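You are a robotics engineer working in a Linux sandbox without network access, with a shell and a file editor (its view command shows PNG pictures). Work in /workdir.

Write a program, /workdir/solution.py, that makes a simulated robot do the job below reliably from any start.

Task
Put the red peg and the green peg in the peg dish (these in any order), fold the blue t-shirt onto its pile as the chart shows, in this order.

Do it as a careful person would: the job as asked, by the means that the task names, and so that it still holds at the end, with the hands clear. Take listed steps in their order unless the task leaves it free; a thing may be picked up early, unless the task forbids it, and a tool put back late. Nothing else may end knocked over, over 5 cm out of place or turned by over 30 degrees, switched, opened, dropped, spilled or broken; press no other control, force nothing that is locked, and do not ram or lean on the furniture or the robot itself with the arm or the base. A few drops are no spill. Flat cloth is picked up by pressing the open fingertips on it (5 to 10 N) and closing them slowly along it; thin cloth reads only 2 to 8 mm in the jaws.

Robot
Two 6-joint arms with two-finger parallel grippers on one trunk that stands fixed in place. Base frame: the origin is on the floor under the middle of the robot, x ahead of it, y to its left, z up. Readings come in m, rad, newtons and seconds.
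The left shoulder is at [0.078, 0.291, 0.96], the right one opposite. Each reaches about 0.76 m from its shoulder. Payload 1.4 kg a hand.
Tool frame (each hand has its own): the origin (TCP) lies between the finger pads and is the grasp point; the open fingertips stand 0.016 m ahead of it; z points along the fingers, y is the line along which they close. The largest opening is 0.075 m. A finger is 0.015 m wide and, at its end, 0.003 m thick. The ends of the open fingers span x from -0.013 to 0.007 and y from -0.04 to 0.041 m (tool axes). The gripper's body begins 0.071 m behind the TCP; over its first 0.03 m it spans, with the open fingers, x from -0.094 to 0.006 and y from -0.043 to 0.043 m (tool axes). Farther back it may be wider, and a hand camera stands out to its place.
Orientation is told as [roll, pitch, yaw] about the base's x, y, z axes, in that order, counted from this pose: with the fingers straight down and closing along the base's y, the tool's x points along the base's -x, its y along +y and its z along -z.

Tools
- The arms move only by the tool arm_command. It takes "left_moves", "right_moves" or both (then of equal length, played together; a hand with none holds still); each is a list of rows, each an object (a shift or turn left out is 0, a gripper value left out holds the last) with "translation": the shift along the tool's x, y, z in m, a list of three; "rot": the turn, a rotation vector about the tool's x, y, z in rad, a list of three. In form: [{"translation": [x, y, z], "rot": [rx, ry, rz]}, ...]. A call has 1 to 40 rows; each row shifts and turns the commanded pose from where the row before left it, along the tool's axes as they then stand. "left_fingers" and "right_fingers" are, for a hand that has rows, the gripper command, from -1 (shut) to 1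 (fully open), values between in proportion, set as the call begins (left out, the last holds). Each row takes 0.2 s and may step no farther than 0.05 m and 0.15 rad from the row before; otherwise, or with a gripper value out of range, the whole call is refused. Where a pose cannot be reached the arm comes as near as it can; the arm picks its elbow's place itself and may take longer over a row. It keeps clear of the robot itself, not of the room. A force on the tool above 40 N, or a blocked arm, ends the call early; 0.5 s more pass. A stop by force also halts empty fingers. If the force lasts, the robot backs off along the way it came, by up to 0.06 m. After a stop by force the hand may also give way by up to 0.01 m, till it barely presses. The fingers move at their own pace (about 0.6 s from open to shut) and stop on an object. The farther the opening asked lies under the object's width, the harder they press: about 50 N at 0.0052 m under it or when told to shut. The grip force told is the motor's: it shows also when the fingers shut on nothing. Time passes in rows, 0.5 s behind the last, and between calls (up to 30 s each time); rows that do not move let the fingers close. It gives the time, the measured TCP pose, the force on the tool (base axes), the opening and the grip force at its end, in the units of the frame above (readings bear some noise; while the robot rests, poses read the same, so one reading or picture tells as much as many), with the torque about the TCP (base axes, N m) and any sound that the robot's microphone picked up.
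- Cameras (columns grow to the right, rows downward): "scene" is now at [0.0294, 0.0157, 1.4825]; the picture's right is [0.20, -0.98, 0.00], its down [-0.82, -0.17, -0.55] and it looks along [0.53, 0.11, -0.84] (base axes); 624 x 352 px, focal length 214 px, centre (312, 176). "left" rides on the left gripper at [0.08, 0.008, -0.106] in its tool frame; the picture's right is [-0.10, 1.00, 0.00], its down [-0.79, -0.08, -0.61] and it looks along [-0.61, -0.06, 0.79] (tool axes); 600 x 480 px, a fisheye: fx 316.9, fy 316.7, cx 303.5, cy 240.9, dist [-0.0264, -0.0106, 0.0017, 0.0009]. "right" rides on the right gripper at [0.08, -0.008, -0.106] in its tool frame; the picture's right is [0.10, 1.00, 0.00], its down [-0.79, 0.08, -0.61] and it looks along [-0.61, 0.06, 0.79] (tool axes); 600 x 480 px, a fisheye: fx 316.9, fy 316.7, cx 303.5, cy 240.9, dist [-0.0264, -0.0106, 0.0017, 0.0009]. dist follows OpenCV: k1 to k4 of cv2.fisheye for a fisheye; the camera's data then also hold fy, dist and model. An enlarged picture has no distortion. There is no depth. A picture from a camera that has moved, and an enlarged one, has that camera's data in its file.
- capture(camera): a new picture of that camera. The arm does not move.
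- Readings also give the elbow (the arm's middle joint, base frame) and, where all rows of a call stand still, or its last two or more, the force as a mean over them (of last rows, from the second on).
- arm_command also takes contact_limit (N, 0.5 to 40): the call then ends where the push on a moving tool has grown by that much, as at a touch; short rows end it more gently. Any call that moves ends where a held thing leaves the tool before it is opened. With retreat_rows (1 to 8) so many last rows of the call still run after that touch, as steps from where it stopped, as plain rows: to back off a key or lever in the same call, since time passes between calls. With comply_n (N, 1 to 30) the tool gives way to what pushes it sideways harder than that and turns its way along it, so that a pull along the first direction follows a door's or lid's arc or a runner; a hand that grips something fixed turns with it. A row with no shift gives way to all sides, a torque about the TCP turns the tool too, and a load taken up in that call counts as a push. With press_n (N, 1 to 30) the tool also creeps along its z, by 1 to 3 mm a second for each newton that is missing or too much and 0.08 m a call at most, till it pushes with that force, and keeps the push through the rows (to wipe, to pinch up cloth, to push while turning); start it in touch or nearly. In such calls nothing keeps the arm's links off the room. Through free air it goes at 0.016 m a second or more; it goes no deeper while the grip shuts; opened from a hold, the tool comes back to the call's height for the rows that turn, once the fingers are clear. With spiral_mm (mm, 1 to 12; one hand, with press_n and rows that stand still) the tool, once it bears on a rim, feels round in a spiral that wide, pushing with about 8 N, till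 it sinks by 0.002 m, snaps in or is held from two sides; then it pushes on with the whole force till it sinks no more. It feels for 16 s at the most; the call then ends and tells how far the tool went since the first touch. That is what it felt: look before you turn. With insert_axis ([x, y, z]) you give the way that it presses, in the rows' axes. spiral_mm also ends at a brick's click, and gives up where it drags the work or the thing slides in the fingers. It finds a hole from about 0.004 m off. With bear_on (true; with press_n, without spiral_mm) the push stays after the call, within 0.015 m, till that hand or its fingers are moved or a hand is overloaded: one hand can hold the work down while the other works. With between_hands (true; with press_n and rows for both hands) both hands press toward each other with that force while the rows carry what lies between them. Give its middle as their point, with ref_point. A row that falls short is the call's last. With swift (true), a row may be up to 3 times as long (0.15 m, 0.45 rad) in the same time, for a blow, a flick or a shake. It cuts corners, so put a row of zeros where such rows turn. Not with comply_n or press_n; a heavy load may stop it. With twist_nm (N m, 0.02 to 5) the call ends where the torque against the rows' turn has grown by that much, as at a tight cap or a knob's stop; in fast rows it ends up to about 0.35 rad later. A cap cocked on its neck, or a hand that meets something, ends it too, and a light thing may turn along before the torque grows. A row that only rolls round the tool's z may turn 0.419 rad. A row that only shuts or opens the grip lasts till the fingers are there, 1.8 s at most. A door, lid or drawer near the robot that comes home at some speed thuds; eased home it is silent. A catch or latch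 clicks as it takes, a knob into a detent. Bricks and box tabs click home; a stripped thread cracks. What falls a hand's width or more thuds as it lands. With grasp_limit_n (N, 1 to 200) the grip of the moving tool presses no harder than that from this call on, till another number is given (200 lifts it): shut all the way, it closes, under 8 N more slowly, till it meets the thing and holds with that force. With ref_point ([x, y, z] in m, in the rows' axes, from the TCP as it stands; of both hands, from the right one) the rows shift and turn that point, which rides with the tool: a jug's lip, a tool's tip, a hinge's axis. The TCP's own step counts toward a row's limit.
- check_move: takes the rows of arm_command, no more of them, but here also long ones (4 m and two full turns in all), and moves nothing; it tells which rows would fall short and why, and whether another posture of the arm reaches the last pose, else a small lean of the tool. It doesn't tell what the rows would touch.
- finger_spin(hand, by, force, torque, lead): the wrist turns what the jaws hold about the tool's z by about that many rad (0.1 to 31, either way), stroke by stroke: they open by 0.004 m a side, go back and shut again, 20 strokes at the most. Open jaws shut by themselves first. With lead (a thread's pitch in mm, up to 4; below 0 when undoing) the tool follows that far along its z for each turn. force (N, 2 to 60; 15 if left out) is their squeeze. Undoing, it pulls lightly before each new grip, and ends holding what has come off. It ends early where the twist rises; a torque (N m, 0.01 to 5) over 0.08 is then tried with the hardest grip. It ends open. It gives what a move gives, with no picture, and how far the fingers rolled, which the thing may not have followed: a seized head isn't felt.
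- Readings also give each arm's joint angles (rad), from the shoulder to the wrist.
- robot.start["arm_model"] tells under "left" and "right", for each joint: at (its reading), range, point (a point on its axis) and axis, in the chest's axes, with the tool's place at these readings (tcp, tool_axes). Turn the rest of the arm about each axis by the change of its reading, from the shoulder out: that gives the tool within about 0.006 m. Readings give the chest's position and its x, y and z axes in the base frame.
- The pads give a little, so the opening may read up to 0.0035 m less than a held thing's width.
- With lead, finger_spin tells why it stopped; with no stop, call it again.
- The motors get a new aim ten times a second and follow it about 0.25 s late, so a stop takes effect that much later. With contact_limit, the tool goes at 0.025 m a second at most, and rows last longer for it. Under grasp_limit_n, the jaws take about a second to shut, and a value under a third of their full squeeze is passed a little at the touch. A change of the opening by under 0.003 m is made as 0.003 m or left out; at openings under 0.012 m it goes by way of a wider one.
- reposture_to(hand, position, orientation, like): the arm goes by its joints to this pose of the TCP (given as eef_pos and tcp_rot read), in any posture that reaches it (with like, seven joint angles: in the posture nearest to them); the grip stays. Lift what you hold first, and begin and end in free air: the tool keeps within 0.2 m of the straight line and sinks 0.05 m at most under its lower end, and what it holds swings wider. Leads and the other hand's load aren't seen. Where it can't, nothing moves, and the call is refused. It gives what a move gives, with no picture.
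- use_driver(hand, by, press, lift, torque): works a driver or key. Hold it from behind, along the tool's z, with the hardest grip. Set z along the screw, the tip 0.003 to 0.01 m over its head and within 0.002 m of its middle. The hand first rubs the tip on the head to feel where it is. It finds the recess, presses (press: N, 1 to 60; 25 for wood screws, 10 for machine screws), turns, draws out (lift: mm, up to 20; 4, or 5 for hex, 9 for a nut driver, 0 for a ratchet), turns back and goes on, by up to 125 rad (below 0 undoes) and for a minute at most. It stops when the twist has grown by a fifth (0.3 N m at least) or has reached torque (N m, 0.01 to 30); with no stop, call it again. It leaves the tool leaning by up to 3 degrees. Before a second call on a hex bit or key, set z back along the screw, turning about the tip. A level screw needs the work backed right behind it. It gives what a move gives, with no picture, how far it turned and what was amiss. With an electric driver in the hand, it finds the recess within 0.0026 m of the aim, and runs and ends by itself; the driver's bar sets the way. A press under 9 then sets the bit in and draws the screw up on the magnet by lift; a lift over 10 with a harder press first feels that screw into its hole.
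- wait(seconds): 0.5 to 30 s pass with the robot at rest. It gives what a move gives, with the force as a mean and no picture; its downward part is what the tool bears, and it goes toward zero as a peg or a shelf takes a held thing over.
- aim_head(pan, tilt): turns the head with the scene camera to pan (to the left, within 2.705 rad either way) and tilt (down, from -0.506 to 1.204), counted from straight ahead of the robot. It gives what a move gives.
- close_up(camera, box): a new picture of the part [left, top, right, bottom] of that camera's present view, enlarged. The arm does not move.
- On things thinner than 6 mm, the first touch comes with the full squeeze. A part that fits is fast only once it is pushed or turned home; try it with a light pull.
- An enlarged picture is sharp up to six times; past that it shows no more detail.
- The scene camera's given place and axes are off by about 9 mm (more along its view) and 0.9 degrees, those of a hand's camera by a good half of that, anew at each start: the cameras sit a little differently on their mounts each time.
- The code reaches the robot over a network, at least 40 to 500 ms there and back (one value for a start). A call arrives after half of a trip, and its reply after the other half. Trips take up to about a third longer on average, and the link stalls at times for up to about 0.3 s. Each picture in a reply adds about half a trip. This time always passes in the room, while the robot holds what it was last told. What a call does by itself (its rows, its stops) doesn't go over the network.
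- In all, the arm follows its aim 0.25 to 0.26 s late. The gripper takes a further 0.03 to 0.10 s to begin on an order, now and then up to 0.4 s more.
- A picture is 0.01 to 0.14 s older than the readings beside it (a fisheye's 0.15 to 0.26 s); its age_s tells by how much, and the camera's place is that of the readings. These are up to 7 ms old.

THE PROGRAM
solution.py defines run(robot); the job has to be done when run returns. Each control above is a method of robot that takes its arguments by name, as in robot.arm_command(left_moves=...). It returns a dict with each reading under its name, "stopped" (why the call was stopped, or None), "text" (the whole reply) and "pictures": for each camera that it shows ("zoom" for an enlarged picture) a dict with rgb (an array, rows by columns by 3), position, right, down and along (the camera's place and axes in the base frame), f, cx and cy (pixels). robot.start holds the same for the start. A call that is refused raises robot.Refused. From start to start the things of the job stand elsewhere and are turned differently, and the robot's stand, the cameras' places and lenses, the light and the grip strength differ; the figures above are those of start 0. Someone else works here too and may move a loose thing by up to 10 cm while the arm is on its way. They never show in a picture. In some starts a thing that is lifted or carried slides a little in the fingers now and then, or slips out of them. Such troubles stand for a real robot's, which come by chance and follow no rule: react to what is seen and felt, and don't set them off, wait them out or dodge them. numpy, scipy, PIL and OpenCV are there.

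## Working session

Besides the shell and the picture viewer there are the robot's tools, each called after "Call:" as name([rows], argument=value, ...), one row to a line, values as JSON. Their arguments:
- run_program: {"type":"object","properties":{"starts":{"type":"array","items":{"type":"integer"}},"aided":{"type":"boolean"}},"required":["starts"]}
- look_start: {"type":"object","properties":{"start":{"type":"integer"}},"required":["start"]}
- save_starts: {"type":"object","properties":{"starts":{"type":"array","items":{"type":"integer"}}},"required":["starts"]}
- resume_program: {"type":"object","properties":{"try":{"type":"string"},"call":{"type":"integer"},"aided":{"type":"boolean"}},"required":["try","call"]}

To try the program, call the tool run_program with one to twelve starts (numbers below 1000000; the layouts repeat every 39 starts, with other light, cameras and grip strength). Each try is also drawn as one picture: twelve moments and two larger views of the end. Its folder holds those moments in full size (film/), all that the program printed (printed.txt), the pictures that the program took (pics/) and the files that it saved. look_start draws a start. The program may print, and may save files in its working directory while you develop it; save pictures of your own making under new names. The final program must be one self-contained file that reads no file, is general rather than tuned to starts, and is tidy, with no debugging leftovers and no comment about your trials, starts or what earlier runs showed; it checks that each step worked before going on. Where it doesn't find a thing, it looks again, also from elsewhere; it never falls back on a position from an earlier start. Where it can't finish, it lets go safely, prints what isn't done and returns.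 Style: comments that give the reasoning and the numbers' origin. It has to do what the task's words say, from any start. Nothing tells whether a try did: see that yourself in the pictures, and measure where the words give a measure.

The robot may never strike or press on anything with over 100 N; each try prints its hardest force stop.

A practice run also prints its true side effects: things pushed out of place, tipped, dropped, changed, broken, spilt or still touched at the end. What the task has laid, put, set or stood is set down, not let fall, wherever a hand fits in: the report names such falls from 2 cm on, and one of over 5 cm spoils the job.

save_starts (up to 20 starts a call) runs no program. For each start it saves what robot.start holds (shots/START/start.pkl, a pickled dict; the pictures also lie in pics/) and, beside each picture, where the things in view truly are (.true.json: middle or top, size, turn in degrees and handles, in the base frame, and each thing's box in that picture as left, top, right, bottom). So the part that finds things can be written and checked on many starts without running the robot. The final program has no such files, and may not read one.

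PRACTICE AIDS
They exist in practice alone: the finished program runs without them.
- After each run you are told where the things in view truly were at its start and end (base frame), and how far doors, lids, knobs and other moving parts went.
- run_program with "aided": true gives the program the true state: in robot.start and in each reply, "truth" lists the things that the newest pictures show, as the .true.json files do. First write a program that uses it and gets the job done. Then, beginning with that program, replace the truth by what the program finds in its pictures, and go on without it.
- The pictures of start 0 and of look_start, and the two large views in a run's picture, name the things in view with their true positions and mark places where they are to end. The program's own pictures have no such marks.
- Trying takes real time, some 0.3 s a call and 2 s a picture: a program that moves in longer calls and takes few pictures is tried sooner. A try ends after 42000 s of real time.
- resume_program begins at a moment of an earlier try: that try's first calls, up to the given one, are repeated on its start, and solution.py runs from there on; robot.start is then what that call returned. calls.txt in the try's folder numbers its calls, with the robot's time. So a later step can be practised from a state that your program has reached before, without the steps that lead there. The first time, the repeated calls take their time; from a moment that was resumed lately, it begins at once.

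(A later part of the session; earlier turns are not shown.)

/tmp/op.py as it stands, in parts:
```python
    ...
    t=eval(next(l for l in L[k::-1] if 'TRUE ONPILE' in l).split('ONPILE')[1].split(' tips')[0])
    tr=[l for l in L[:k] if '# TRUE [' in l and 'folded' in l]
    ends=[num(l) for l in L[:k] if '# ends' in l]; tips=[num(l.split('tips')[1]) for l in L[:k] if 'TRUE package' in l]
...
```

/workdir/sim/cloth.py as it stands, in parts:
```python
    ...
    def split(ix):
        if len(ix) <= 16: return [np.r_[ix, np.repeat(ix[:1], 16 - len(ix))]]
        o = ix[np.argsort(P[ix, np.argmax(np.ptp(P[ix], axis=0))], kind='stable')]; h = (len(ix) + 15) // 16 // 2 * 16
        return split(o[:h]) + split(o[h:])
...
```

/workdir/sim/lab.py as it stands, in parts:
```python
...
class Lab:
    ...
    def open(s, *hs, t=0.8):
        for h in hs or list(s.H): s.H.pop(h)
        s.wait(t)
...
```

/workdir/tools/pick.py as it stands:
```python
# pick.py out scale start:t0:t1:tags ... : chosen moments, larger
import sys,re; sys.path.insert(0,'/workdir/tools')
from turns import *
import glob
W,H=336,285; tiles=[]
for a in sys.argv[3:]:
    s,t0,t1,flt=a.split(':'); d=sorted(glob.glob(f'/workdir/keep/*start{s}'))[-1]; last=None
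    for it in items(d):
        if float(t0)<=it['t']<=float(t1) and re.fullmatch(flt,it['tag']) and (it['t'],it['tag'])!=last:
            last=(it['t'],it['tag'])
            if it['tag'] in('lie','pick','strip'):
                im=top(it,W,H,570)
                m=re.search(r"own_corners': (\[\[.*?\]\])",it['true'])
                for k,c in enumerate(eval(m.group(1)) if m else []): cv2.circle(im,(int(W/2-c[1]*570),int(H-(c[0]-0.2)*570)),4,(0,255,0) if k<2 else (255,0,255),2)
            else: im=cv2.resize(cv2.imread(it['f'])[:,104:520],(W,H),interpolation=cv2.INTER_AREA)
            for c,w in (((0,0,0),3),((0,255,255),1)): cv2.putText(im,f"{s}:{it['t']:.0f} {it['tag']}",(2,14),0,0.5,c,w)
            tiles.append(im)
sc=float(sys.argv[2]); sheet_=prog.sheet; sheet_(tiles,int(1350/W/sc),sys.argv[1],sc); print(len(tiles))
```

```bash
cd /workdir; sed -n 1,400p keep/042_start207/log.txt | grep -v "lag mm\|fault\|mount" | cut -c1-190 | sed -n 1,110p
```

```text
  1 t=2.2 cpu 0.2 real 4 arm_command left_moves=7 right_moves=7 swift=True
      l p=[0.16  0.471 1.041] F=[2.0, -0.3, 1.7] w=0.075
      r p=[ 0.164 -0.474  1.039] F=[1.9, -1.3, 1.9] w=0.075
  2 t=3.5 cpu 0.0 real 3 aim_head pan=0.0 tilt=1.0
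  3 t=None cpu 0.0 real 1 capture camera=scene
  4 t=8.2 cpu 2.7 real 16 arm_command left_moves=6 left_fingers=1.0 swift=True
      l p=[0.233 0.162 0.817] F=[0.9, -0.8, 1.3] w=0.075
  5 t=None cpu 0.0 real 3 capture camera=left
   # peg red (array([0.222, 0.167]), np.float64(3.0150684702122597)) hand 0 dish False seen (array([0.21 , 0.173]), np.float64(3.0506548440101025))
  6 t=10.1 cpu 0.2 real 75 arm_command left_moves=5 left_fingers=0.12
      l p=[0.222 0.17  0.765] F=[1.2, 0.9, 11.1] w=0.042
  7 t=10.9 cpu 0.0 real 60 arm_command left_moves=1 left_fingers=0.12
      l p=[0.222 0.17  0.765] F=[-0.9, 1.6, 7.8] w=0.042
  8 t=12.9 cpu 0.0 real 111 arm_command left_moves=1 left_fingers=-1.0 grasp_limit_n=25
      l p=[0.222 0.166 0.765] F=[-0.9, 0.9, 7.6] w=0.015
  9 t=13.7 cpu 0.0 real 29 arm_command left_moves=1 left_fingers=-1.0 grasp_limit_n=25
      l p=[0.222 0.166 0.765] F=[-0.5, 0.2, 7.7] w=0.0148
 10 t=14.7 cpu 0.0 real 30 arm_command left_moves=2
      l p=[0.217 0.171 0.818] F=[2.2, -1.7, -2.3] w=0.0148
 11 t=16.3 cpu 0.1 real 10 arm_command left_moves=5
      l p=[0.28  0.03  0.817] F=[-1.1, 0.5, 0.4] w=0.0148
 12 t=18.0 cpu 0.0 real 95 arm_command left_moves=5
      l p=[0.285 0.028 0.763] F=[-1.4, 2.2, 7.9] w=0.015
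 13 t=19.2 cpu 0.0 real 106 arm_command left_moves=3 left_fingers=-0.15 grasp_limit_n=200
      l p=[0.286 0.021 0.763] F=[-1.0, -0.1, 8.2] w=0.0317
 14 t=20.2 cpu 0.0 real 81 arm_command left_moves=2
      l p=[0.283 0.025 0.817] F=[2.0, -0.3, -1.9] w=0.0319
 15 t=22.4 cpu 0.1 real 27 arm_command left_moves=8 swift=True
      l p=[0.163 0.473 1.044] F=[-0.1, 0.3, 0.7] w=0.0319
 16 t=None cpu 0.0 real 3 capture camera=scene
 17 t=26.0 cpu 1.2 real 17 arm_command left_moves=8 left_fingers=1.0 swift=True
      l p=[0.278 0.014 0.816] F=[-0.1, -0.2, 0.8] w=0.0749
 18 t=None cpu 0.0 real 3 capture camera=left
   # peg red (array([0.28 , 0.018]), np.float64(-3.131598205493914)) hand 0 dish True seen (array([0.277, 0.028]), np.float64(3.115566531341827))
 19 t=28.2 cpu 0.3 real 93 arm_command left_moves=5 left_fingers=0.12
      l p=[0.279 0.025 0.759] F=[-0.5, -2.7, 11.7] w=0.0416
 20 t=29.0 cpu 0.0 real 58 arm_command left_moves=1 left_fingers=0.12
      l p=[0.279 0.024 0.759] F=[0.9, 0.3, 8.4] w=0.0418
 21 t=31.0 cpu 0.0 real 92 arm_command left_moves=1 left_fingers=-1.0 grasp_limit_n=25
      l p=[0.279 0.026 0.759] F=[-1.9, 1.7, 7.3] w=0.0148
 22 t=31.8 cpu 0.0 real 6 arm_command left_moves=1 left_fingers=-1.0 grasp_limit_n=25
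      l p=[0.279 0.026 0.759] F=[-1.5, 0.9, 8.2] w=0.0148
 23 t=33.0 cpu 0.0 real 9 arm_command left_moves=2
      l p=[0.281 0.027 0.817] F=[1.3, -1.4, -1.0] w=0.0146
 24 t=35.5 cpu 0.1 real 19 arm_command left_moves=9
      l p=[0.324 0.37  0.817] F=[1.9, -0.4, 1.3] w=0.0146
 25 t=None cpu 0.0 real 5 capture camera=left
   # dish [0.309 0.379] (array([0.302, 0.379]), array([0.117, 0.132]), np.float64(2.356194490192345))
 26 t=37.3 cpu 0.3 real 15 arm_command left_moves=4
      l p=[0.315 0.367 0.761] F=[-1.0, -0.2, 3.8] w=0.0146
 27 t=38.5 cpu 0.0 real 9 arm_command left_moves=3 left_fingers=-0.15 grasp_limit_n=200
      l p=[0.317 0.366 0.761] F=[-0.2, 0.6, 3.5] w=0.0315
 28 t=39.5 cpu 0.0 real 6 arm_command left_moves=2
      l p=[0.321 0.365 0.822] F=[-0.3, 0.6, -1.8] w=0.0317
 29 t=41.0 cpu 0.1 real 7 arm_command left_moves=4 swift=True
      l p=[0.154 0.469 1.035] F=[0.4, -2.1, -2.6] w=0.0317
 30 t=None cpu 0.0 real 2 capture camera=scene
 31 t=45.2 cpu 1.1 real 18 arm_command left_moves=12 left_fingers=1.0 swift=True
      l p=[ 0.242 -0.187  0.814] F=[-4.5, 8.5, -0.4] w=0.075
 32 t=None cpu 0.0 real 4 capture camera=left
   # peg green (array([ 0.247, -0.194]), np.float64(1.9473120862783777)) hand 0 dish True seen (array([ 0.249, -0.179]), np.float64(1.9045131024042603))
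 33 t=47.6 cpu 0.2 real 13 arm_command left_moves=7 left_fingers=0.12
      l p=[ 0.247 -0.174  0.758] F=[0.2, 0.5, 7.3] w=0.042
 34 t=49.8 cpu 0.0 real 13 arm_command left_moves=1 left_fingers=-1.0 grasp_limit_n=25
      l p=[ 0.241 -0.176  0.757] F=[-0.7, 0.5, 7.4] w=0.0
 35 t=50.6 cpu 0.0 real 5 arm_command left_moves=1 left_fingers=-1.0 grasp_limit_n=25
      l p=[ 0.241 -0.176  0.757] F=[0.5, 0.8, 7.7] w=0.0
 36 t=51.8 cpu 0.0 real 7 arm_command left_moves=3 left_fingers=0.12
      l p=[ 0.249 -0.176  0.815] F=[-1.6, 2.5, -1.3] w=0.0422
 37 t=54.7 cpu 0.1 real 13 arm_command left_moves=11 swift=True
      l p=[0.162 0.476 1.036] F=[0.2, 1.3, 1.6] w=0.0422
 38 t=None cpu 0.0 real 3 capture camera=scene
 39 t=59.7 cpu 1.6 real 24 arm_command left_moves=12 left_fingers=1.0 swift=True
      l p=[ 0.224 -0.135  0.78 ] F=[0.0, -4.3, 2.1] w=0.0749
      !! stopped in row 12 (left hand): the force on the tool passed its limit at 40 N (the readings are from after the stop); the commanded pose is now the measured one
 40 t=60.8 cpu 0.1 real 6 arm_command left_moves=2 left_fingers=1.0 swift=True
      l p=[ 0.221 -0.135  0.78 ] F=[3.7, -0.3, 7.0] w=0.0749
 41 t=None cpu 0.0 real 4 capture camera=left
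   # peg green (array([ 0.198, -0.198]), np.float64(1.7039907386807407)) hand 0 dish True seen (array([ 0.182, -0.197]), np.float64(1.7859575912608558))
 42 t=62.9 cpu 0.3 real 11 arm_command left_moves=8 left_fingers=0.12
      l p=[ 0.201 -0.159  0.774] F=[3.7, -4.6, 3.2] w=0.0443
      !! left hand out of reach, approached as far as the arm can: row 1 (row 1: the arm would meet the robot's body; short by 0.005 m and 0.017 rad)
 43 t=63.7 cpu 0.0 real 5 reposture_to hand=left position=[0.2013, -0.1586, 0.7737] orientation=[-0.531, -0.037, -1.278]
 44 t=65.1 cpu 0.0 real 8 arm_command left_moves=4 left_fingers=0.12
      l p=[ 0.202 -0.157  0.771] F=[2.4, -2.3, 7.5] w=0.041
 45 t=68.1 cpu 0.0 real 21 arm_command left_moves=1 left_fingers=-1.0 grasp_limit_n=25
      l p=[ 0.203 -0.153  0.764] F=[-1.5, 2.3, 5.1] w=0.0036
 46 t=68.9 cpu 0.0 real 7 arm_command left_moves=1 left_fingers=-1.0 grasp_limit_n=25
      l p=[ 0.203 -0.154  0.764] F=[0.7, -0.5, 5.0] w=0.0036
 47 t=70.2 cpu 0.1 real 8 arm_command left_moves=3 left_fingers=0.12
      l p=[ 0.216 -0.186  0.823] F=[-1.6, 2.5, -1.0] w=0.0416
 48 t=73.0 cpu 0.1 real 14 arm_command left_moves=11 swift=True
      l p=[0.165 0.474 1.038] F=[1.3, 0.7, 2.6] w=0.0416
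 49 t=None cpu 0.0 real 2 capture camera=scene
 50 t=76.3 cpu 0.8 real 14 arm_command left_moves=9 swift=True
      l p=[0.296 0.2   0.929] F=[-0.4, 1.0, -0.2] w=0.0416
 51 t=None cpu 0.0 real 3 capture camera=left
 52 t=77.7 cpu 0.3 real 6 arm_command left_moves=2 swift=True
      l p=[0.448 0.21  0.924] F=[-5.6, 0.6, -1.0] w=0.0416
 53 t=None cpu 0.0 real 3 capture camera=left
 54 t=80.5 cpu 0.3 real 13 arm_command left_moves=9 swift=True
      l p=[0.16  0.472 1.041] F=[1.1, 1.3, 2.3] w=0.0416
 55 t=83.0 cpu 0.1 real 12 arm_command right_moves=9 swift=True
      r p=[ 0.306 -0.209  0.924] F=[-1.8, -0.8, -0.5] w=0.075
 56 t=None cpu 0.0 real 4 capture camera=right
 57 t=86.2 cpu 0.8 real 12 arm_command right_moves=9 swift=True
      r p=[ 0.163 -0.476  1.039] F=[0.2, 1.0, -3.1] w=0.075
 58 t=89.3 cpu 0.2 real 13 arm_command left_moves=11 left_fingers=1.0 swift=True
      l p=[ 0.262 -0.091  0.846] F=[2.6, -2.2, -1.5] w=0.0747
      !! stopped in row 11 (left hand): the arm was blocked (arm near the robot's body); the commanded pose is now the measured one
```

```bash
cd /workdir; sed -n 1,520p keep/042_start207/log.txt | grep -v "lag mm\|fault\|mount\|^      [lr] p" | cut -c1-170 | sed -n 66,150p; sed -i 's/^    tr=\[l for/    if not any("TRUE pinched" in l for l in L[:k]): continue\n    tr=[l for/' /tmp/op.py; python /tmp/op.py 2>&1 | tail -n +6
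```

```text
      !! stopped in row 11 (left hand): the arm was blocked (arm near the robot's body); the commanded pose is now the measured one
 59 t=90.6 cpu 0.1 real 6 arm_command left_moves=3 left_fingers=1.0 swift=True
      !! left hand out of reach, approached as far as the arm can: row 3 (row 3: the arm would meet the robot's body; short by 0.022 m and 0.14 rad)
 60 t=92.2 cpu 0.1 real 7 arm_command left_moves=4 left_fingers=1.0 swift=True
      !! left hand out of reach, approached as far as the arm can: row 4 (row 4: the arm would meet the robot's body; short by 0.025 m and 0.192 rad)
 61 t=93.0 cpu 0.0 real 4 reposture_to hand=left position=[0.2084, -0.1213, 0.7865] orientation=[-0.677, 0.056, -1.241]
 62 t=95.9 cpu 0.1 real 13 arm_command left_moves=11 swift=True
 63 t=None cpu 0.0 real 2 capture camera=scene
 64 t=99.2 cpu 0.8 real 14 arm_command left_moves=9 swift=True
 65 t=None cpu 0.0 real 3 capture camera=left
 66 t=102.2 cpu 1.1 real 12 arm_command left_moves=6 left_fingers=1.0 swift=True
      !! left hand out of reach, approached as far as the arm can: row 6 (row 6: the arm would meet the robot's body; short by 0.031 m and 0.052 rad)
 67 t=103.0 cpu 0.0 real 4 reposture_to hand=left position=[0.2051, -0.1157, 0.7872] orientation=[-0.726, 0.096, -1.259]
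 68 t=104.3 cpu 0.1 real 5 arm_command left_moves=3 left_fingers=1.0 swift=True
      !! left hand out of reach, approached as far as the arm can: row 3 (row 3: the arm would meet the robot's body; short by 0.031 m and 0.175 rad)
 69 t=105.1 cpu 0.0 real 3 reposture_to hand=left position=[0.2088, -0.1205, 0.7918] orientation=[-0.679, 0.0, -1.339]
 70 t=106.6 cpu 0.1 real 6 arm_command left_moves=4 left_fingers=1.0 swift=True
      !! left hand out of reach, approached as far as the arm can: row 4 (row 4: the arm would meet the robot's body; short by 0.024 m and 0.14 rad)
 71 t=107.5 cpu 0.0 real 3 reposture_to hand=left position=[0.2087, -0.1205, 0.7844] orientation=[-0.639, 0.042, -1.327]
 72 t=110.3 cpu 0.1 real 9 arm_command left_moves=11 swift=True
 73 t=None cpu 0.0 real 2 capture camera=scene
 74 t=113.6 cpu 0.8 real 11 arm_command left_moves=9 swift=True
 75 t=None cpu 0.0 real 2 capture camera=left
 76 t=116.6 cpu 1.1 real 10 arm_command left_moves=6 left_fingers=1.0 swift=True
      !! left hand out of reach, approached as far as the arm can: row 6 (row 6: the arm would meet the robot's body; short by 0.061 m and 0.087 rad)
 77 t=117.4 cpu 0.0 real 4 reposture_to hand=left position=[0.2084, -0.112, 0.8273] orientation=[-0.726, 0.012, -1.246]
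 78 t=118.5 cpu 0.1 real 4 arm_command left_moves=2 left_fingers=1.0 swift=True
      !! left hand out of reach, approached as far as the arm can: row 2 (row 2: the arm would meet the robot's body; short by 0.024 m and 0.122 rad)
 79 t=119.3 cpu 0.0 real 3 reposture_to hand=left position=[0.2082, -0.1225, 0.7882] orientation=[-0.707, 0.042, -1.281]
 80 t=120.5 cpu 0.2 real 4 arm_command left_moves=2 left_fingers=1.0 swift=True
      !! left hand out of reach, approached as far as the arm can: row 2 (row 2: the arm would meet the robot's body; short by 0.033 m and 0.14 rad)
 81 t=121.3 cpu 0.0 real 3 reposture_to hand=left position=[0.2065, -0.1186, 0.789] orientation=[-0.698, 0.03, -1.292]
 82 t=124.2 cpu 0.1 real 9 arm_command left_moves=11 swift=True
 83 t=None cpu 0.0 real 2 capture camera=scene
 84 t=127.5 cpu 0.7 real 10 arm_command left_moves=9 swift=True
 85 t=None cpu 0.0 real 2 capture camera=left
 86 t=131.3 cpu 1.3 real 10 arm_command left_moves=9 swift=True
 87 t=133.0 cpu 0.1 real 6 arm_command right_moves=5 right_fingers=1.0 swift=True
 88 t=None cpu 0.0 real 3 capture camera=right
   # peg green (array([ 0.161, -0.188]), np.float64(1.9350005787824005)) hand 1 dish False seen (array([ 0.172, -0.203]), np.float64(1.9480912938251351))
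 89 t=134.7 cpu 0.3 real 4 arm_command right_moves=6 right_fingers=0.12
      !! right hand out of reach, approached as far as the arm can: row 1 (row 1: the arm would meet the robot's body; short by 0.022 m and 0.017 rad)
 90 t=135.5 cpu 0.0 real 2 reposture_to hand=right position=[0.2068, -0.1962, 0.8062] orientation=[-0.709, 0.208, -1.312]
 91 t=136.7 cpu 0.0 real 4 arm_command right_moves=3 right_fingers=0.12
 92 t=137.7 cpu 0.0 real 3 arm_command right_moves=2 right_fingers=0.12
 93 t=139.9 cpu 0.0 real 7 arm_command right_moves=1 right_fingers=-1.0 grasp_limit_n=25
 94 t=140.7 cpu 0.0 real 3 arm_command right_moves=1 right_fingers=-1.0 grasp_limit_n=25
 95 t=141.7 cpu 0.0 real 4 arm_command right_moves=2 right_fingers=0.12
 96 t=143.3 cpu 0.1 real 5 arm_command right_moves=5 swift=True
 97 t=None cpu 0.0 real 1 capture camera=scene
 98 t=146.7 cpu 0.8 real 11 arm_command left_moves=9 swift=True
 99 t=None cpu 0.0 real 2 capture camera=left
100 t=150.5 cpu 1.2 real 10 arm_command left_moves=9 swift=True
101 t=152.1 cpu 0.1 real 6 arm_command right_moves=5 right_fingers=1.0 swift=True
102 t=None cpu 0.0 real 3 capture camera=right
   # peg green (array([ 0.161, -0.189]), np.float64(1.9119280108756431)) hand 1 dish False seen (array([ 0.171, -0.2  ]), np.float64(2.0111876051556172))
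103 t=153.8 cpu 0.3 real 6 arm_command right_moves=6 right_fingers=0.12
      !! right hand out of reach, approached as far as the arm can: row 1 (row 1: the arm would meet the robot's body; short by 0.017 m and 0.017 rad)
104 t=154.6 cpu 0.0 real 2 reposture_to hand=right position=[0.2066, -0.1941, 0.8114] orientation=[-0.696, 0.267, -1.342]
105 t=155.8 cpu 0.0 real 5 arm_command right_moves=3 right_fingers=0.12
106 t=156.8 cpu 0.0 real 3 arm_command right_moves=2 right_fingers=0.12
107 t=159.2 cpu 0.0 real 7 arm_command right_moves=1 right_fingers=-1.0 grasp_limit_n=25
108 t=160.0 cpu 0.0 real 3 arm_command right_moves=1 right_fingers=-1.0 grasp_limit_n=25
109 t=161.1 cpu 0.0 real 4 arm_command right_moves=2 right_fingers=0.12
110 t=162.7 cpu 0.1 real 5 arm_command right_moves=5 swift=True
111 t=None cpu 0.0 real 1 capture camera=scene
112 t=165.9 cpu 0.7 real 9 arm_command left_moves=9 swift=True
113 t=None cpu 0.0 real 2 capture camera=left
114 t=169.5 cpu 1.0 real 12 arm_command left_moves=9 swift=True
115 t=171.2 cpu 0.1 real 7 arm_command right_moves=5 right_fingers=1.0 swift=True
116 t=None cpu 0.0 real 2 capture camera=right
   # peg green (array([ 0.16 , -0.187]), np.float64(1.8831077836183043)) hand 1 dish False seen (array([ 0.172, -0.203]), np.float64(1.9865922253072879))
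117 t=173.0 cpu 0.3 real 5 arm_command right_moves=6 right_fingers=0.12
      !! right hand out of reach, approached as far as the arm can: row 1 (row 1: the arm would meet the robot's body; short by 0.014 m and 0.0 rad)
118 t=173.8 cpu 0.0 real 3 reposture_to hand=right position=[0.2055, -0.1948, 0.809] orientation=[-0.696, 0.195, -1.319]
119 t=175.0 cpu 0.0 real 4 arm_command right_moves=3 right_fingers=0.12
120 t=175.9 cpu 0.0 real 4 arm_command right_moves=2 right_fingers=0.12
121 t=178.2 cpu 0.0 real 7 arm_command right_moves=1 right_fingers=-1.0 grasp_limit_n=25
122 t=178.9 cpu 0.0 real 3 arm_command right_moves=1 right_fingers=-1.0 grasp_limit_n=25
123 t=180.0 cpu 0.0 real 3 arm_command right_moves=2 right_fingers=0.12
124 t=181.6 cpu 0.1 real 6 arm_command right_moves=5 swift=True
125 t=None cpu 0.0 real 1 capture camera=scene
   # PEGS FAILED the pegs are not in the dish
126 t=None cpu 0.4 real 3 close_up camera=scene box=[218, 158, 403, 246]
127 t=None cpu 0.6 real 3 close_up camera=scene box=[263, 133, 448, 303]
040_start131 pile [ 0.391 -0.218  7.479] head-true(pack) [-0.009  0.001] centre rel [-0.01   0.009] neck rel [ 0.109 -0.01 ] neck skew before 6 | hands: ends 10.9 hang 12.4 final 9.0 pinch -2.7 pack -2.9 final-ends [0.015 0.001 0.01  0.001] | box  [0.005 0.001] -5.7296 0.196 sun [ 0.008 -0.015 -0.168]
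         # TRUE [('peg di', [0.356, 0.556, 0.755], 93.0), ('folded', [0.395, -0.211, 0.771], -80.0), ('folded', [0.403, -0.223, 0.75], -86.0)]
041_start160 pile [ 0.415 -0.176  8.21 ] head-true(pack) [-0.018  0.016] centre rel [-0.013 -0.   ] neck rel [ 0.106 -0.019] neck skew before 2 | hands: ends 9.0 hang 9.3 final 6.3 pinch -1.9 pack -5.2 final-ends [ 0.012 -0.005  0.004 -0.001] | box  [ 0.006 -0.004] -2.2918 0.1 sun [ 0.006 -0.022 -0.073]
041_start167 pile [ 0.397 -0.199 10.014] head-true(pack) [-0.025 -0.001] centre rel [-0.003  0.018] neck rel [0.104 0.05 ] neck skew before 8 | hands: ends 8.7 hang 10.7 final 9.6 pinch -0.8 pack -4.6 final-ends [ 0.011  0.008  0.016 -0.007] | box  [0.001 0.015] 7.4485 0.2297 sun [0.017 0.026 0.324]
         # TRUE [('peg di', [0.359, 0.469, 0.755], 2.0), ('folded', [0.395, -0.215, 0.771], -77.0), ('folded', [0.412, -0.211, 0.75], -81.0)]
041_start175 pile [ 0.418 -0.131 -6.9  ] head-true(pack) [0.003 0.006] centre rel [-0.02   0.001] neck rel [0.091 0.011] neck skew before -4 | hands: ends -9.0 hang -7.3 final -10.9 pinch -2.6 pack -6.9 final-ends [ 0.009 -0.008  0.006  0.003] | box  [-0.002 -0.004] -1.7189 0.1 sun [-0.01  -0.001  0.035]
041_start181 pile [ 0.415 -0.191 11.373] head-true(pack) [-0.008 -0.005] centre rel [-0.008  0.002] neck rel [0.114 0.002] neck skew before -1 | hands: ends 10.7 hang 10.3 final 11.5 pinch -9.2 pack -8.0 final-ends [ 0.008 -0.005  0.009  0.   ] | box  [ 0.011 -0.004] -2.2918 0.1 sun [ 0.011 -0.017 -0.019]
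042_start211 pile [ 0.401 -0.172  6.287] head-true(pack) [0.005 0.   ] centre rel [-0.002 -0.011] neck rel [ 0.11  -0.035] neck skew before -0 | hands: ends 2.5 hang 2.5 final -0.9 pinch -9.2 pack -5.2 final-ends [ 0.017 -0.007  0.009  0.004] | box  [ 0.008 -0.012] -5.7296 0.2 sun [ 0.001 -0.018 -0.262]
042_start233 pile [ 0.413 -0.185 10.332] head-true(pack) [-0.012 -0.023] centre rel [-0.016 -0.006] neck rel [ 0.099 -0.037] neck skew before 5 | hands: ends 9.8 hang 11.1 final 7.4 pinch -7.1 pack -2.9 final-ends [ 0.007 -0.007 -0.001  0.004] | box  [ 0.001 -0.009] -6.3025 0.1 sun [-0.008 -0.018 -0.215]
```

```bash
cd /workdir; grep -h "far end\|ROUND\|# hung 0\|# hung [0-9]" keep/042_start{195,221,230}/log.txt | cut -c1-200; python tools/pick.py view/a.png 0.66 230:60:250:'hung|pick' 195:100:240:'hung|pick' 221:80:210:'hung|pick'
```

```text
   # hung 0.27 median 0.174 profile [0.    0.078 0.246 0.238 0.21  0.162 0.17  0.178 0.198 0.214 0.234 0.258 0.274 0.21  0.166 0.114 0.102 0.    0.    0.   ] spread 0.4331
   # ROUND swap newer 1 aside -0.0615 deepest 0.2701
   # hung 0.302 median 0.15 profile [0.    0.078 0.098 0.118 0.13  0.15  0.166 0.174 0.154 0.182 0.21  0.238 0.266 0.29  0.25  0.182 0.082 0.    0.    0.   ] spread 0.3969
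   # ROUND diagonal newer 1 aside -0.094 deepest 0.302
   # hung 0.486 median 0.42 profile [0.    0.    0.    0.342 0.346 0.374 0.398 0.422 0.446 0.466 0.486 0.454 0.434 0.43  0.43  0.43  0.43  0.418 0.398 0.   ] spread 0.3025
   # ROUND cuffs newer 0
   # far end COLLAR 0.2327 0.0089
   # hung 0.442 median 0.394 profile [0.    0.13  0.154 0.142 0.446 0.422 0.414 0.402 0.402 0.398 0.398 0.398 0.394 0.394 0.394 0.394 0.394 0.414 0.    0.   ] spread 0.2923
   # ROUND cuffs newer 0
   # far end COLLAR 0.2141 0.0162
   # hung 0.342 median 0.166 profile [0.    0.    0.098 0.154 0.19  0.274 0.302 0.334 0.342 0.338 0.326 0.306 0.25  0.17  0.166 0.166 0.158 0.154 0.    0.086] spread 0.2587
   # ROUND diagonal newer 0 aside 0.0263 deepest 0.342
   # hung 0.438 median 0.414 profile [0.39  0.39  0.378 0.374 0.374 0.43  0.434 0.422 0.414 0.414 0.414 0.426 0.43  0.438 0.43  0.43  0.294 0.    0.    0.082] spread 0.2487
   # ROUND cuffs newer 1
   # far end COLLAR 0.2441 0.0461
   # hung 0.294 median 0.158 profile [0.098 0.058 0.046 0.154 0.182 0.146 0.15  0.158 0.174 0.194 0.218 0.242 0.266 0.286 0.294 0.21  0.162 0.038 0.    0.   ] spread 0.3425
   # ROUND diagonal newer 1 aside -0.0888 deepest 0.2941
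   # hung 0.382 median 0.364 profile [0.102 0.    0.11  0.078 0.146 0.378 0.374 0.378 0.378 0.378 0.382 0.378 0.374 0.366 0.366 0.258 0.    0.    0.    0.   ] spread 0.3085
   # ROUND cuffs newer 0
   # far end COLLAR 0.2189 0.006
   # hung 0.502 median 0.39 profile [0.102 0.    0.    0.31  0.358 0.382 0.39  0.386 0.386 0.402 0.414 0.426 0.446 0.474 0.502 0.502 0.494 0.462 0.426 0.   ] spread 0.2191
   # ROUND diagonal newer 0 aside -0.0891 deepest 0.502
   # hung 0.438 median 0.284 profile [0.11  0.    0.    0.03  0.27  0.286 0.274 0.274 0.334 0.366 0.414 0.438 0.438 0.426 0.366 0.35  0.334 0.    0.    0.   ] spread 0.2186
   # ROUND diagonal newer 1 aside -0.0308 deepest 0.438
   # hung 0.238 median 0.146 profile [0.    0.    0.162 0.19  0.19  0.134 0.138 0.15  0.17  0.186 0.202 0.222 0.238 0.218 0.154 0.106 0.05  0.    0.    0.   ] spread 0.4292
   # ROUND swap newer 1 aside -0.0721 deepest 0.238
   # hung 0.278 median 0.128 profile [0.    0.    0.126 0.066 0.086 0.11  0.13  0.142 0.122 0.134 0.154 0.178 0.198 0.23  0.254 0.282 0.138 0.    0.    0.   ] spread 0.4062
   # ROUND diagonal newer 1 aside -0.1329 deepest 0.2781
   # hung 0.454 median 0.386 profile [0.    0.    0.21  0.226 0.23  0.258 0.338 0.37  0.406 0.418 0.426 0.43  0.442 0.454 0.446 0.446 0.442 0.398 0.346 0.   ] spread 0.2256
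   # ROUND cuffs newer 0
   # far end COLLAR 0.158 0.0227
   # hung 0.462 median 0.418 profile [0.122 0.    0.    0.438 0.446 0.454 0.462 0.454 0.45  0.446 0.438 0.43  0.422 0.414 0.402 0.39  0.386 0.39  0.394 0.   ] spread 0.2736
   # ROUND cuffs newer 0
   # far end COLLAR 0.2742 0.0392
   # hung 0.418 median 0.394 profile [0.082 0.    0.306 0.294 0.41  0.418 0.418 0.414 0.402 0.394 0.398 0.402 0.402 0.394 0.386 0.382 0.386 0.386 0.378 0.   ] spread 0.2547
   # ROUND cuffs newer 0
   # far end COLLAR 0.2413 0.0234
32
```

View /workdir/view/a.png

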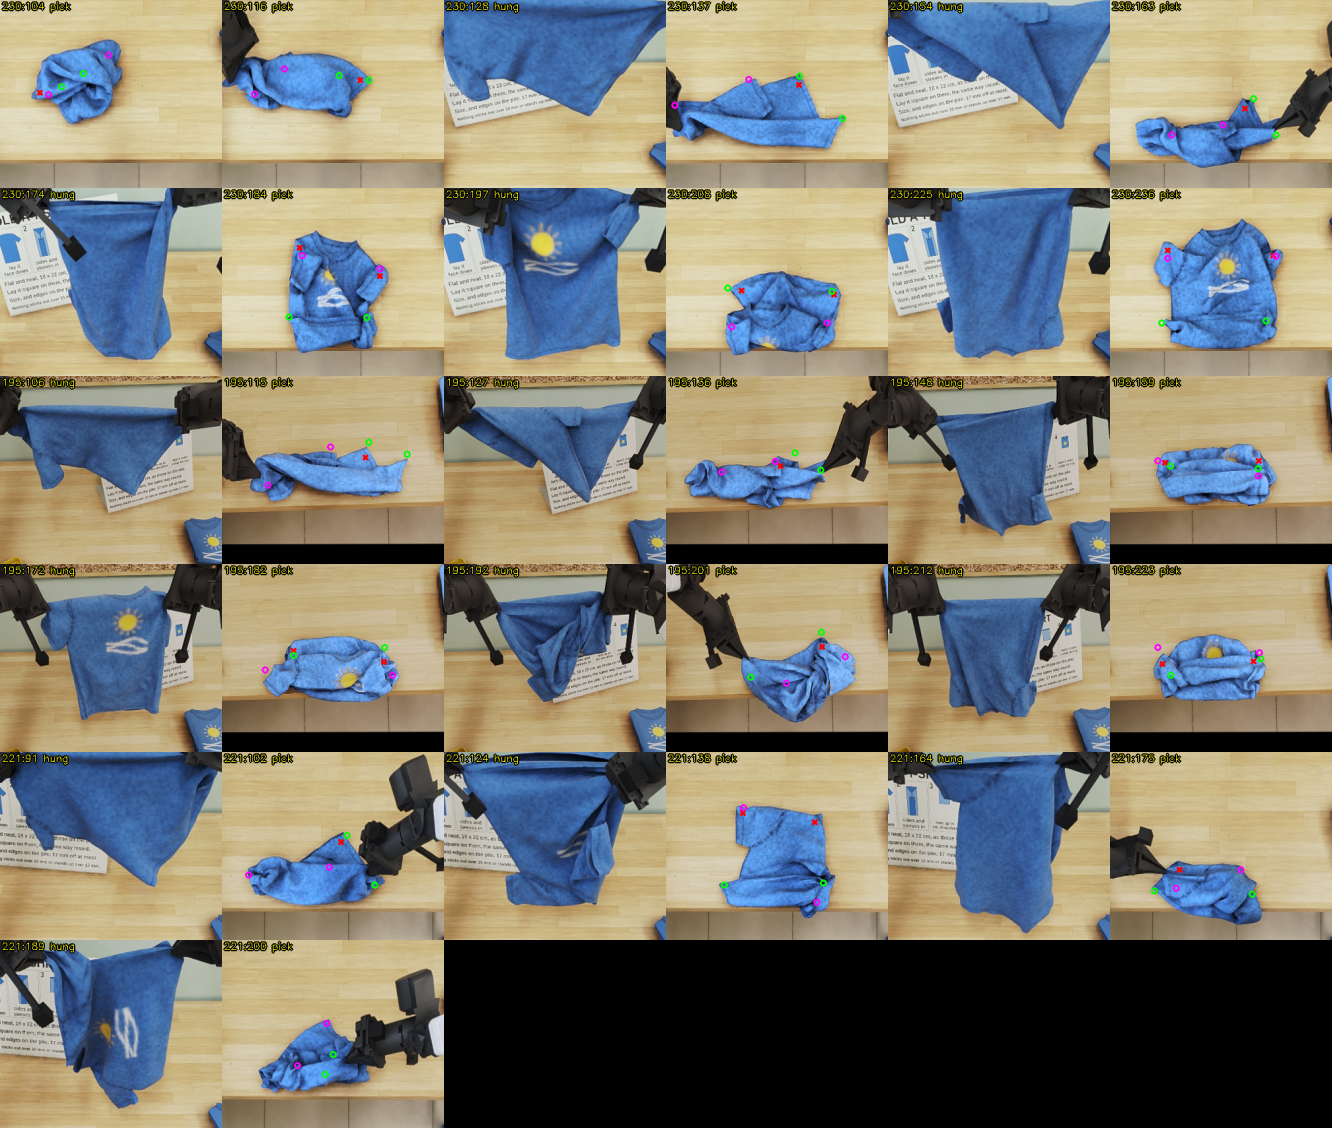

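```bash
cd /workdir; for s in 197 207 211 213 222 223 226 229 233; do echo $s; grep -h "far end\|ROUND\|# hung [0-9].*profile" keep/042_start$s/log.txt | sed 's/profile.*spread/spread/' | tr -d '\n' | sed 's/   # / /g' | cut -c1-900; echo; done; python tools/pick.py view/a.png 0.66 222:80:240:'hung|pick|lie|laid' 223:76:240:'hung|pick'
```

```text
197
 hung 0.342 median 0.306 spread 0.3857 ROUND cuffs newer 1 far end HEM 0.2962 0.0045 hung 0.49 median 0.442 spread 0.2533 ROUND end newer 1 low 0.45 hung 0.402 median 0.362 spread 0.4021 ROUND cuffs newer 0 far end HEM 0.3052 0.0023 hung 0.47 median 0.45 spread 0.2661 ROUND end newer 0 low 0.454

207
 hung 0.29 median 0.26 spread 0.4746 ROUND cuffs newer 0 far end HEM 0.3048 0.0069 hung 0.438 median 0.418 spread 0.2712 ROUND end newer 0 low 0.422 hung 0.174 median 0.122 spread 0.4878 ROUND diagonal newer 1 aside 0.1458 deepest 0.174 hung 0.49 median 0.262 spread 0.3512 ROUND diagonal newer 0 aside -0.0048 deepest 0.4901

211
 hung 0.29 median 0.274 spread 0.4664 ROUND cuffs newer 0 far end HEM 0.3013 0.0029 hung 0.434 median 0.43 spread 0.2561 ROUND end newer 0 low 0.43

213
 hung 0.29 median 0.186 spread 0.4344 ROUND swap newer 1 aside -0.042 deepest 0.29 hung 0.358 median 0.322 spread 0.3927 ROUND cuffs newer 1 far end HEM 0.2982 0.0003 hung 0.502 median 0.47 spread 0.2573 ROUND end newer 1 low 0.474

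222
 hung 0.298 median 0.278 spread 0.4436 ROUND cuffs newer 0 far end HEM 0.3044 0.0021 hung 0.406 median 0.374 spread 0.2832 ROUND end newer 0 low 0.386 hung 0.242 median 0.138 spread 0.4123 ROUND diagonal newer 1 aside 0.043 deepest 0.242 hung 0.426 median 0.344 spread 0.1888 ROUND diagonal newer 0 aside 0.0062 deepest 0.426 hung 0.298 median 0.208 spread 0.4051 ROUND diagonal newer 1 aside 0.1273 deepest 0.2981

223
 hung 0.214 median 0.106 spread 0.3318 ROUND diagonal newer 1 aside 0.0365 deepest 0.2141 hung 0.402 median 0.28 spread 0.3834 ROUND diagonal newer 0 aside -0.1373 deepest 0.402 hung 0.47 median 0.286 spread 0.3437 ROUND diagonal newer 1 aside -0.0609 deepest 0.47 hung 0.478 median 0.282 spread 0.3297 ROUND diagonal newer 0 aside -0.0187 deepest 0.478 hung 0.27 median 0.202 spread 0.4398 ROUND swap newer 1 aside -0.0898 deepest 0.27

226
 hung 0.194 median 0.138 spread 0.3516 ROUND diagonal newer 1 aside 0.0619 deepest 0.194 hung 0.394 median 0.246 spread 0.3654 ROUND diagonal newer 0 aside -0.0883 deepest 0.394 hung 0.35 median 0.256 spread 0.4756 ROUND cuffs newer 1 far end HEM 0.2961 0.0064 hung 0.462 median 0.43 spread 0.2652 ROUND end newer 1 low 0.442

229
 hung 0.182 median 0.122 spread 0.3639 ROUND diagonal newer 1 aside -0.1075 deepest 0.1821 hung 0.406 median 0.262 spread 0.3391 ROUND diagonal newer 0 aside -0.0556 deepest 0.406 hung 0.338 median 0.3 spread 0.4655 ROUND cuffs newer 1 far end HEM 0.2863 0.0003 hung 0.454 median 0.43 spread 0.2579 ROUND end newer 1 low 0.434

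233
 hung 0.302 median 0.286 spread 0.452 ROUND cuffs newer 0 far end HEM 0.2936 0.0012 hung 0.462 median 0.442 spread 0.2662 ROUND end newer 0 low 0.446

24
```

View /workdir/view/a.png

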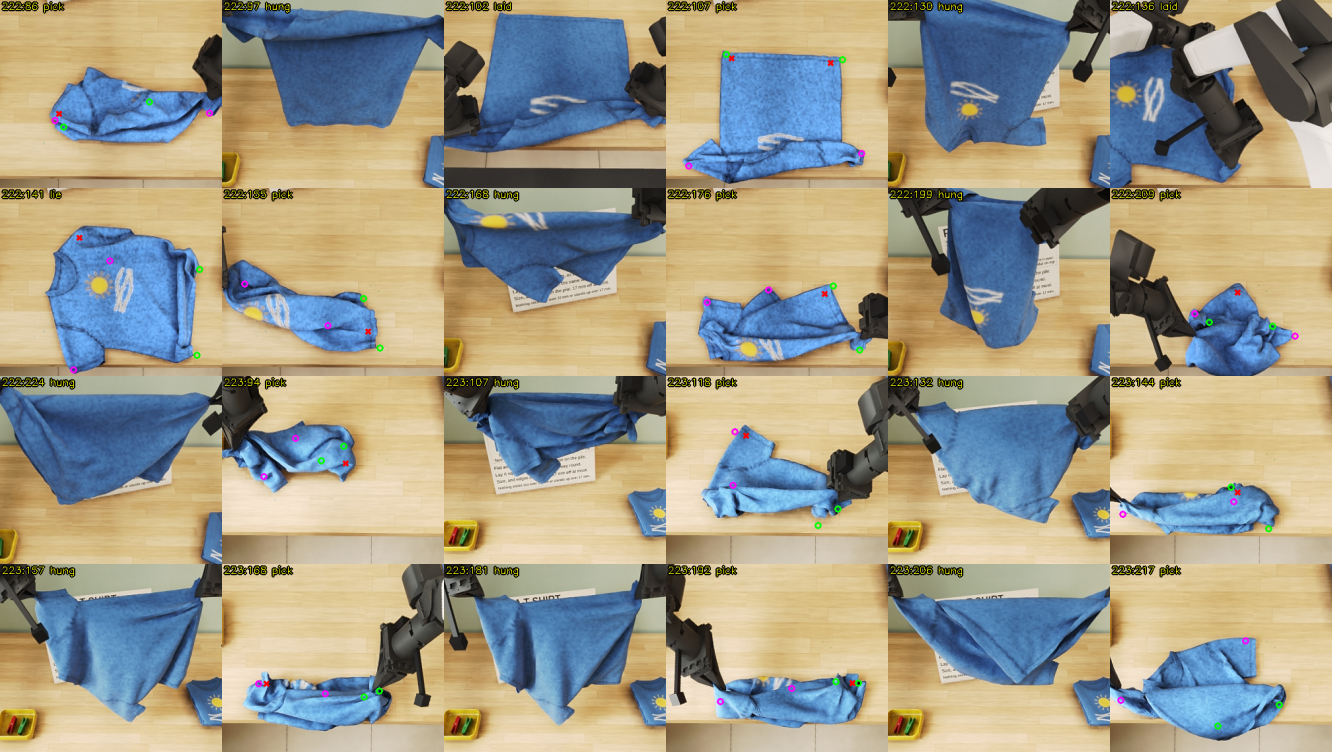

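```bash
cd /workdir; cat > /tmp/dp.py <<'EOF'
import re,glob,numpy as np
np.set_printoptions(precision=3,suppress=True,linewidth=200)
num=lambda s:np.array([float(x) for x in re.findall(r'-?\d+\.?\d*',s)])
R=[]
for d in sorted(glob.glob('keep/04[012]*')):
    L=open(d+'/log.txt').read().split('\n')
    st=next((num(l)[:2] for l in L if '# stage' in l),None)
    for i,l in enumerate(L):
        if 'ROUND diagonal' in l or 'ROUND swap' in l:
            try:
                h=next(x for x in L[i::-1] if 'TRUE hung' in x); t=eval(h.split('hung')[1].split(' tips')[0]); tips=num(h.split('tips')[1])
                j=next(k for k in range(i,len(L)) if 'TRUE seen' in L[k]); t2=eval(L[j].split('seen')[1].split(' tips')[0]); tips2=num(L[j].split('tips')[1]).reshape(2,3)
                pick=num(next(x for x in L[j:] if '# hover' in x).split('[')[1].split(']')[0])
            except Exception as e: continue
            if not t or not t2 or not t['own_corners']: continue
            deep=num(l)[-1]; c=np.array(t['own_corners']); k=np.argmin(c[:,2]); c2=np.array(t2['own_corners'])[k]
            hold=tips2[np.argmin(tips2[:,2])]
            R.append((deep,tips[2]-c[k,2],c[k,0]-tips[[0,3]].mean(),k,np.linalg.norm(c2[:2]-pick),c2[0]-hold[0],hold[0],d[5:]))
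for r in sorted(R):
    if r[0]>0.27: print('deep %.3f true %.3f dx %.3f corner %d pickerr %.3f out %.3f near %.2f %s'%r)
EOF
python /tmp/dp.py
```

```text
deep 0.270 true 0.232 dx -0.023 corner 1 pickerr 0.041 out 0.101 near 0.42 042_start195
deep 0.278 true 0.249 dx -0.030 corner 0 pickerr 0.034 out 0.108 near 0.33 042_start230
deep 0.282 true 0.208 dx -0.065 corner 3 pickerr 0.039 out 0.045 near 0.28 041_start193
deep 0.286 true 0.293 dx -0.008 corner 3 pickerr 0.010 out 0.209 near 0.28 041_start192
deep 0.290 true 0.265 dx -0.026 corner 3 pickerr 0.029 out 0.159 near 0.28 041_start164
deep 0.290 true 0.283 dx 0.005 corner 2 pickerr 0.035 out 0.206 near 0.28 042_start213
deep 0.290 true 0.286 dx -0.001 corner 2 pickerr 0.025 out 0.201 near 0.28 041_start171
deep 0.294 true 0.232 dx -0.024 corner 1 pickerr 0.024 out 0.140 near 0.34 042_start221
deep 0.302 true 0.225 dx -0.032 corner 1 pickerr 0.185 out -0.005 near 0.32 041_start180
deep 0.302 true 0.267 dx -0.021 corner 2 pickerr 0.211 out -0.042 near 0.37 041_start163
deep 0.302 true 0.269 dx -0.012 corner 0 pickerr 0.052 out 0.067 near 0.43 042_start195
deep 0.302 true 0.275 dx -0.036 corner 2 pickerr 0.027 out 0.120 near 0.29 041_start171
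deep 0.302 true 0.284 dx -0.008 corner 2 pickerr 0.029 out 0.154 near 0.28 041_start164
deep 0.302 true 0.299 dx 0.002 corner 2 pickerr 0.028 out 0.173 near 0.29 041_start171
deep 0.306 true 0.262 dx -0.039 corner 1 pickerr 0.194 out 0.149 near 0.28 041_start193
deep 0.310 true 0.283 dx -0.017 corner 2 pickerr 0.031 out 0.130 near 0.28 041_start164
deep 0.342 true 0.296 dx -0.042 corner 3 pickerr 0.136 out -0.053 near 0.44 042_start195
deep 0.342 true 0.332 dx -0.045 corner 3 pickerr 0.022 out 0.181 near 0.27 041_start176
deep 0.346 true 0.318 dx -0.022 corner 1 pickerr 0.028 out 0.122 near 0.29 041_start171
deep 0.378 true 0.385 dx -0.017 corner 2 pickerr 0.018 out 0.190 near 0.27 041_start176
deep 0.394 true 0.370 dx -0.019 corner 2 pickerr 0.027 out 0.123 near 0.33 042_start226
deep 0.402 true 0.305 dx 0.006 corner 3 pickerr 0.031 out 0.066 near 0.32 041_start180
deep 0.402 true 0.349 dx -0.040 corner 2 pickerr 0.027 out 0.032 near 0.33 042_start223
deep 0.402 true 0.351 dx -0.046 corner 2 pickerr 0.028 out 0.081 near 0.32 041_start180
deep 0.406 true 0.407 dx -0.008 corner 2 pickerr 0.018 out 0.159 near 0.33 042_start229
deep 0.410 true 0.328 dx -0.061 corner 2 pickerr 0.139 out -0.043 near 0.37 041_start163
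deep 0.422 true 0.438 dx 0.017 corner 3 pickerr 0.023 out 0.231 near 0.29 041_start171
deep 0.426 true 0.318 dx 0.019 corner 3 pickerr 0.191 out 0.023 near 0.28 042_start222
deep 0.426 true 0.415 dx -0.011 corner 3 pickerr 0.024 out 0.177 near 0.28 041_start181
deep 0.470 true 0.422 dx -0.033 corner 2 pickerr 0.157 out 0.023 near 0.33 042_start223
deep 0.478 true 0.430 dx -0.039 corner 2 pickerr 0.162 out 0.039 near 0.33 042_start223
deep 0.502 true 0.435 dx -0.051 corner 0 pickerr 0.203 out -0.017 near 0.34 042_start221
deep 3.500 true 0.191 dx 0.036 corner 3 pickerr 0.025 out 0.163 near 0.28 040_start149
deep 4.125 true 0.241 dx 0.008 corner 2 pickerr 0.109 out 0.182 near 0.27 040_start149
deep 7.500 true 0.173 dx -0.062 corner 3 pickerr 0.047 out 0.060 near 0.29 040_start138
deep 12.500 true 0.308 dx -0.006 corner 1 pickerr 0.068 out 0.180 near 0.29 040_start138
deep 12.625 true 0.100 dx 0.057 corner 3 pickerr 0.005 out 0.342 near 0.17 040_start123
deep 24.500 true 0.322 dx -0.039 corner 3 pickerr 0.022 out 0.200 near 0.28 040_start138
deep 27.500 true 0.213 dx 0.008 corner 3 pickerr 0.162 out 0.062 near 0.42 040_start117
deep 28.500 true 0.223 dx 0.067 corner 2 pickerr 0.223 out 0.470 near 0.16 040_start123
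deep 29.500 true 0.102 dx 0.056 corner 1 pickerr 0.010 out 0.392 near 0.16 040_start130
deep 29.750 true 0.235 dx 0.007 corner 3 pickerr 0.163 out 0.212 near 0.28 040_start130
deep 32.500 true 0.220 dx 0.028 corner 3 pickerr 0.029 out 0.217 near 0.28 040_start130
deep 34.500 true 0.208 dx -0.032 corner 0 pickerr 0.166 out 0.062 near 0.29 040_start130
deep 35.500 true 0.232 dx -0.006 corner 0 pickerr 0.142 out 0.164 near 0.29 040_start138
deep 37.500 true 0.276 dx -0.014 corner 2 pickerr 0.009 out 0.211 near 0.27 040_start126
deep 40.500 true 0.181 dx -0.024 corner 2 pickerr 0.084 out 0.085 near 0.27 040_start149
deep 40.500 true 0.292 dx -0.004 corner 3 pickerr 0.169 out 0.217 near 0.29 040_start138
deep 41.000 true 0.275 dx 0.016 corner 2 pickerr 0.160 out 0.223 near 0.32 040_start123
deep 42.500 true 0.283 dx -0.009 corner 3 pickerr 0.168 out 0.205 near 0.29 040_start127
deep 44.500 true 0.251 dx -0.026 corner 2 pickerr 0.008 out 0.118 near 0.37 040_start118
deep 47.500 true 0.279 dx -0.021 corner 2 pickerr 0.032 out 0.111 near 0.43 040_start117
deep 47.500 true 0.350 dx -0.011 corner 2 pickerr 0.065 out 0.183 near 0.43 040_start117
deep 50.500 true 0.204 dx -0.005 corner 0 pickerr 0.038 out 0.157 near 0.27 040_start149
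deep 52.500 true 0.254 dx -0.008 corner 3 pickerr 0.014 out 0.222 near 0.28 040_start122
deep 55.500 true 0.263 dx -0.017 corner 3 pickerr 0.027 out 0.163 near 0.29 040_start134
deep 57.500 true 0.283 dx -0.025 corner 3 pickerr 0.153 out 0.183 near 0.31 040_start123
deep 58.500 true 0.238 dx -0.016 corner 1 pickerr 0.030 out 0.180 near 0.28 040_start127
deep 59.500 true 0.238 dx -0.041 corner 1 pickerr 0.021 out 0.200 near 0.28 040_start126
deep 60.500 true 0.215 dx -0.031 corner 1 pickerr 0.007 out 0.154 near 0.32 040_start123
deep 60.500 true 0.307 dx -0.024 corner 2 pickerr 0.157 out 0.217 near 0.27 040_start122
deep 61.500 true 0.278 dx -0.070 corner 3 pickerr 0.031 out 0.126 near 0.31 040_start123
deep 61.500 true 0.290 dx -0.018 corner 2 pickerr 0.172 out 0.236 near 0.28 040_start138
deep 61.500 true 0.302 dx -0.014 corner 3 pickerr 0.160 out 0.218 near 0.29 040_start127
deep 62.500 true 0.275 dx -0.018 corner 2 pickerr 0.164 out 0.231 near 0.28 040_start122
deep 63.500 true 0.270 dx 0.001 corner 2 pickerr 0.192 out 0.163 near 0.37 040_start118
deep 64.500 true 0.281 dx -0.024 corner 3 pickerr 0.162 out 0.236 near 0.27 040_start120
deep 64.500 true 0.305 dx -0.024 corner 3 pickerr 0.151 out 0.207 near 0.29 040_start127
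deep 65.500 true 0.207 dx -0.026 corner 1 pickerr 0.030 out 0.063 near 0.38 040_start118
deep 66.500 true 0.286 dx -0.028 corner 3 pickerr 0.159 out 0.239 near 0.26 040_start120
deep 67.500 true 0.307 dx -0.030 corner 3 pickerr 0.194 out 0.139 near 0.44 040_start117
deep 69.500 true 0.251 dx -0.024 corner 3 pickerr 0.159 out 0.227 near 0.27 040_start120
deep 76.500 true 0.299 dx -0.084 corner 2 pickerr 0.038 out 0.110 near 0.28 040_start127
deep 86.500 true 0.355 dx -0.070 corner 3 pickerr 0.077 out 0.141 near 0.37 040_start118
```

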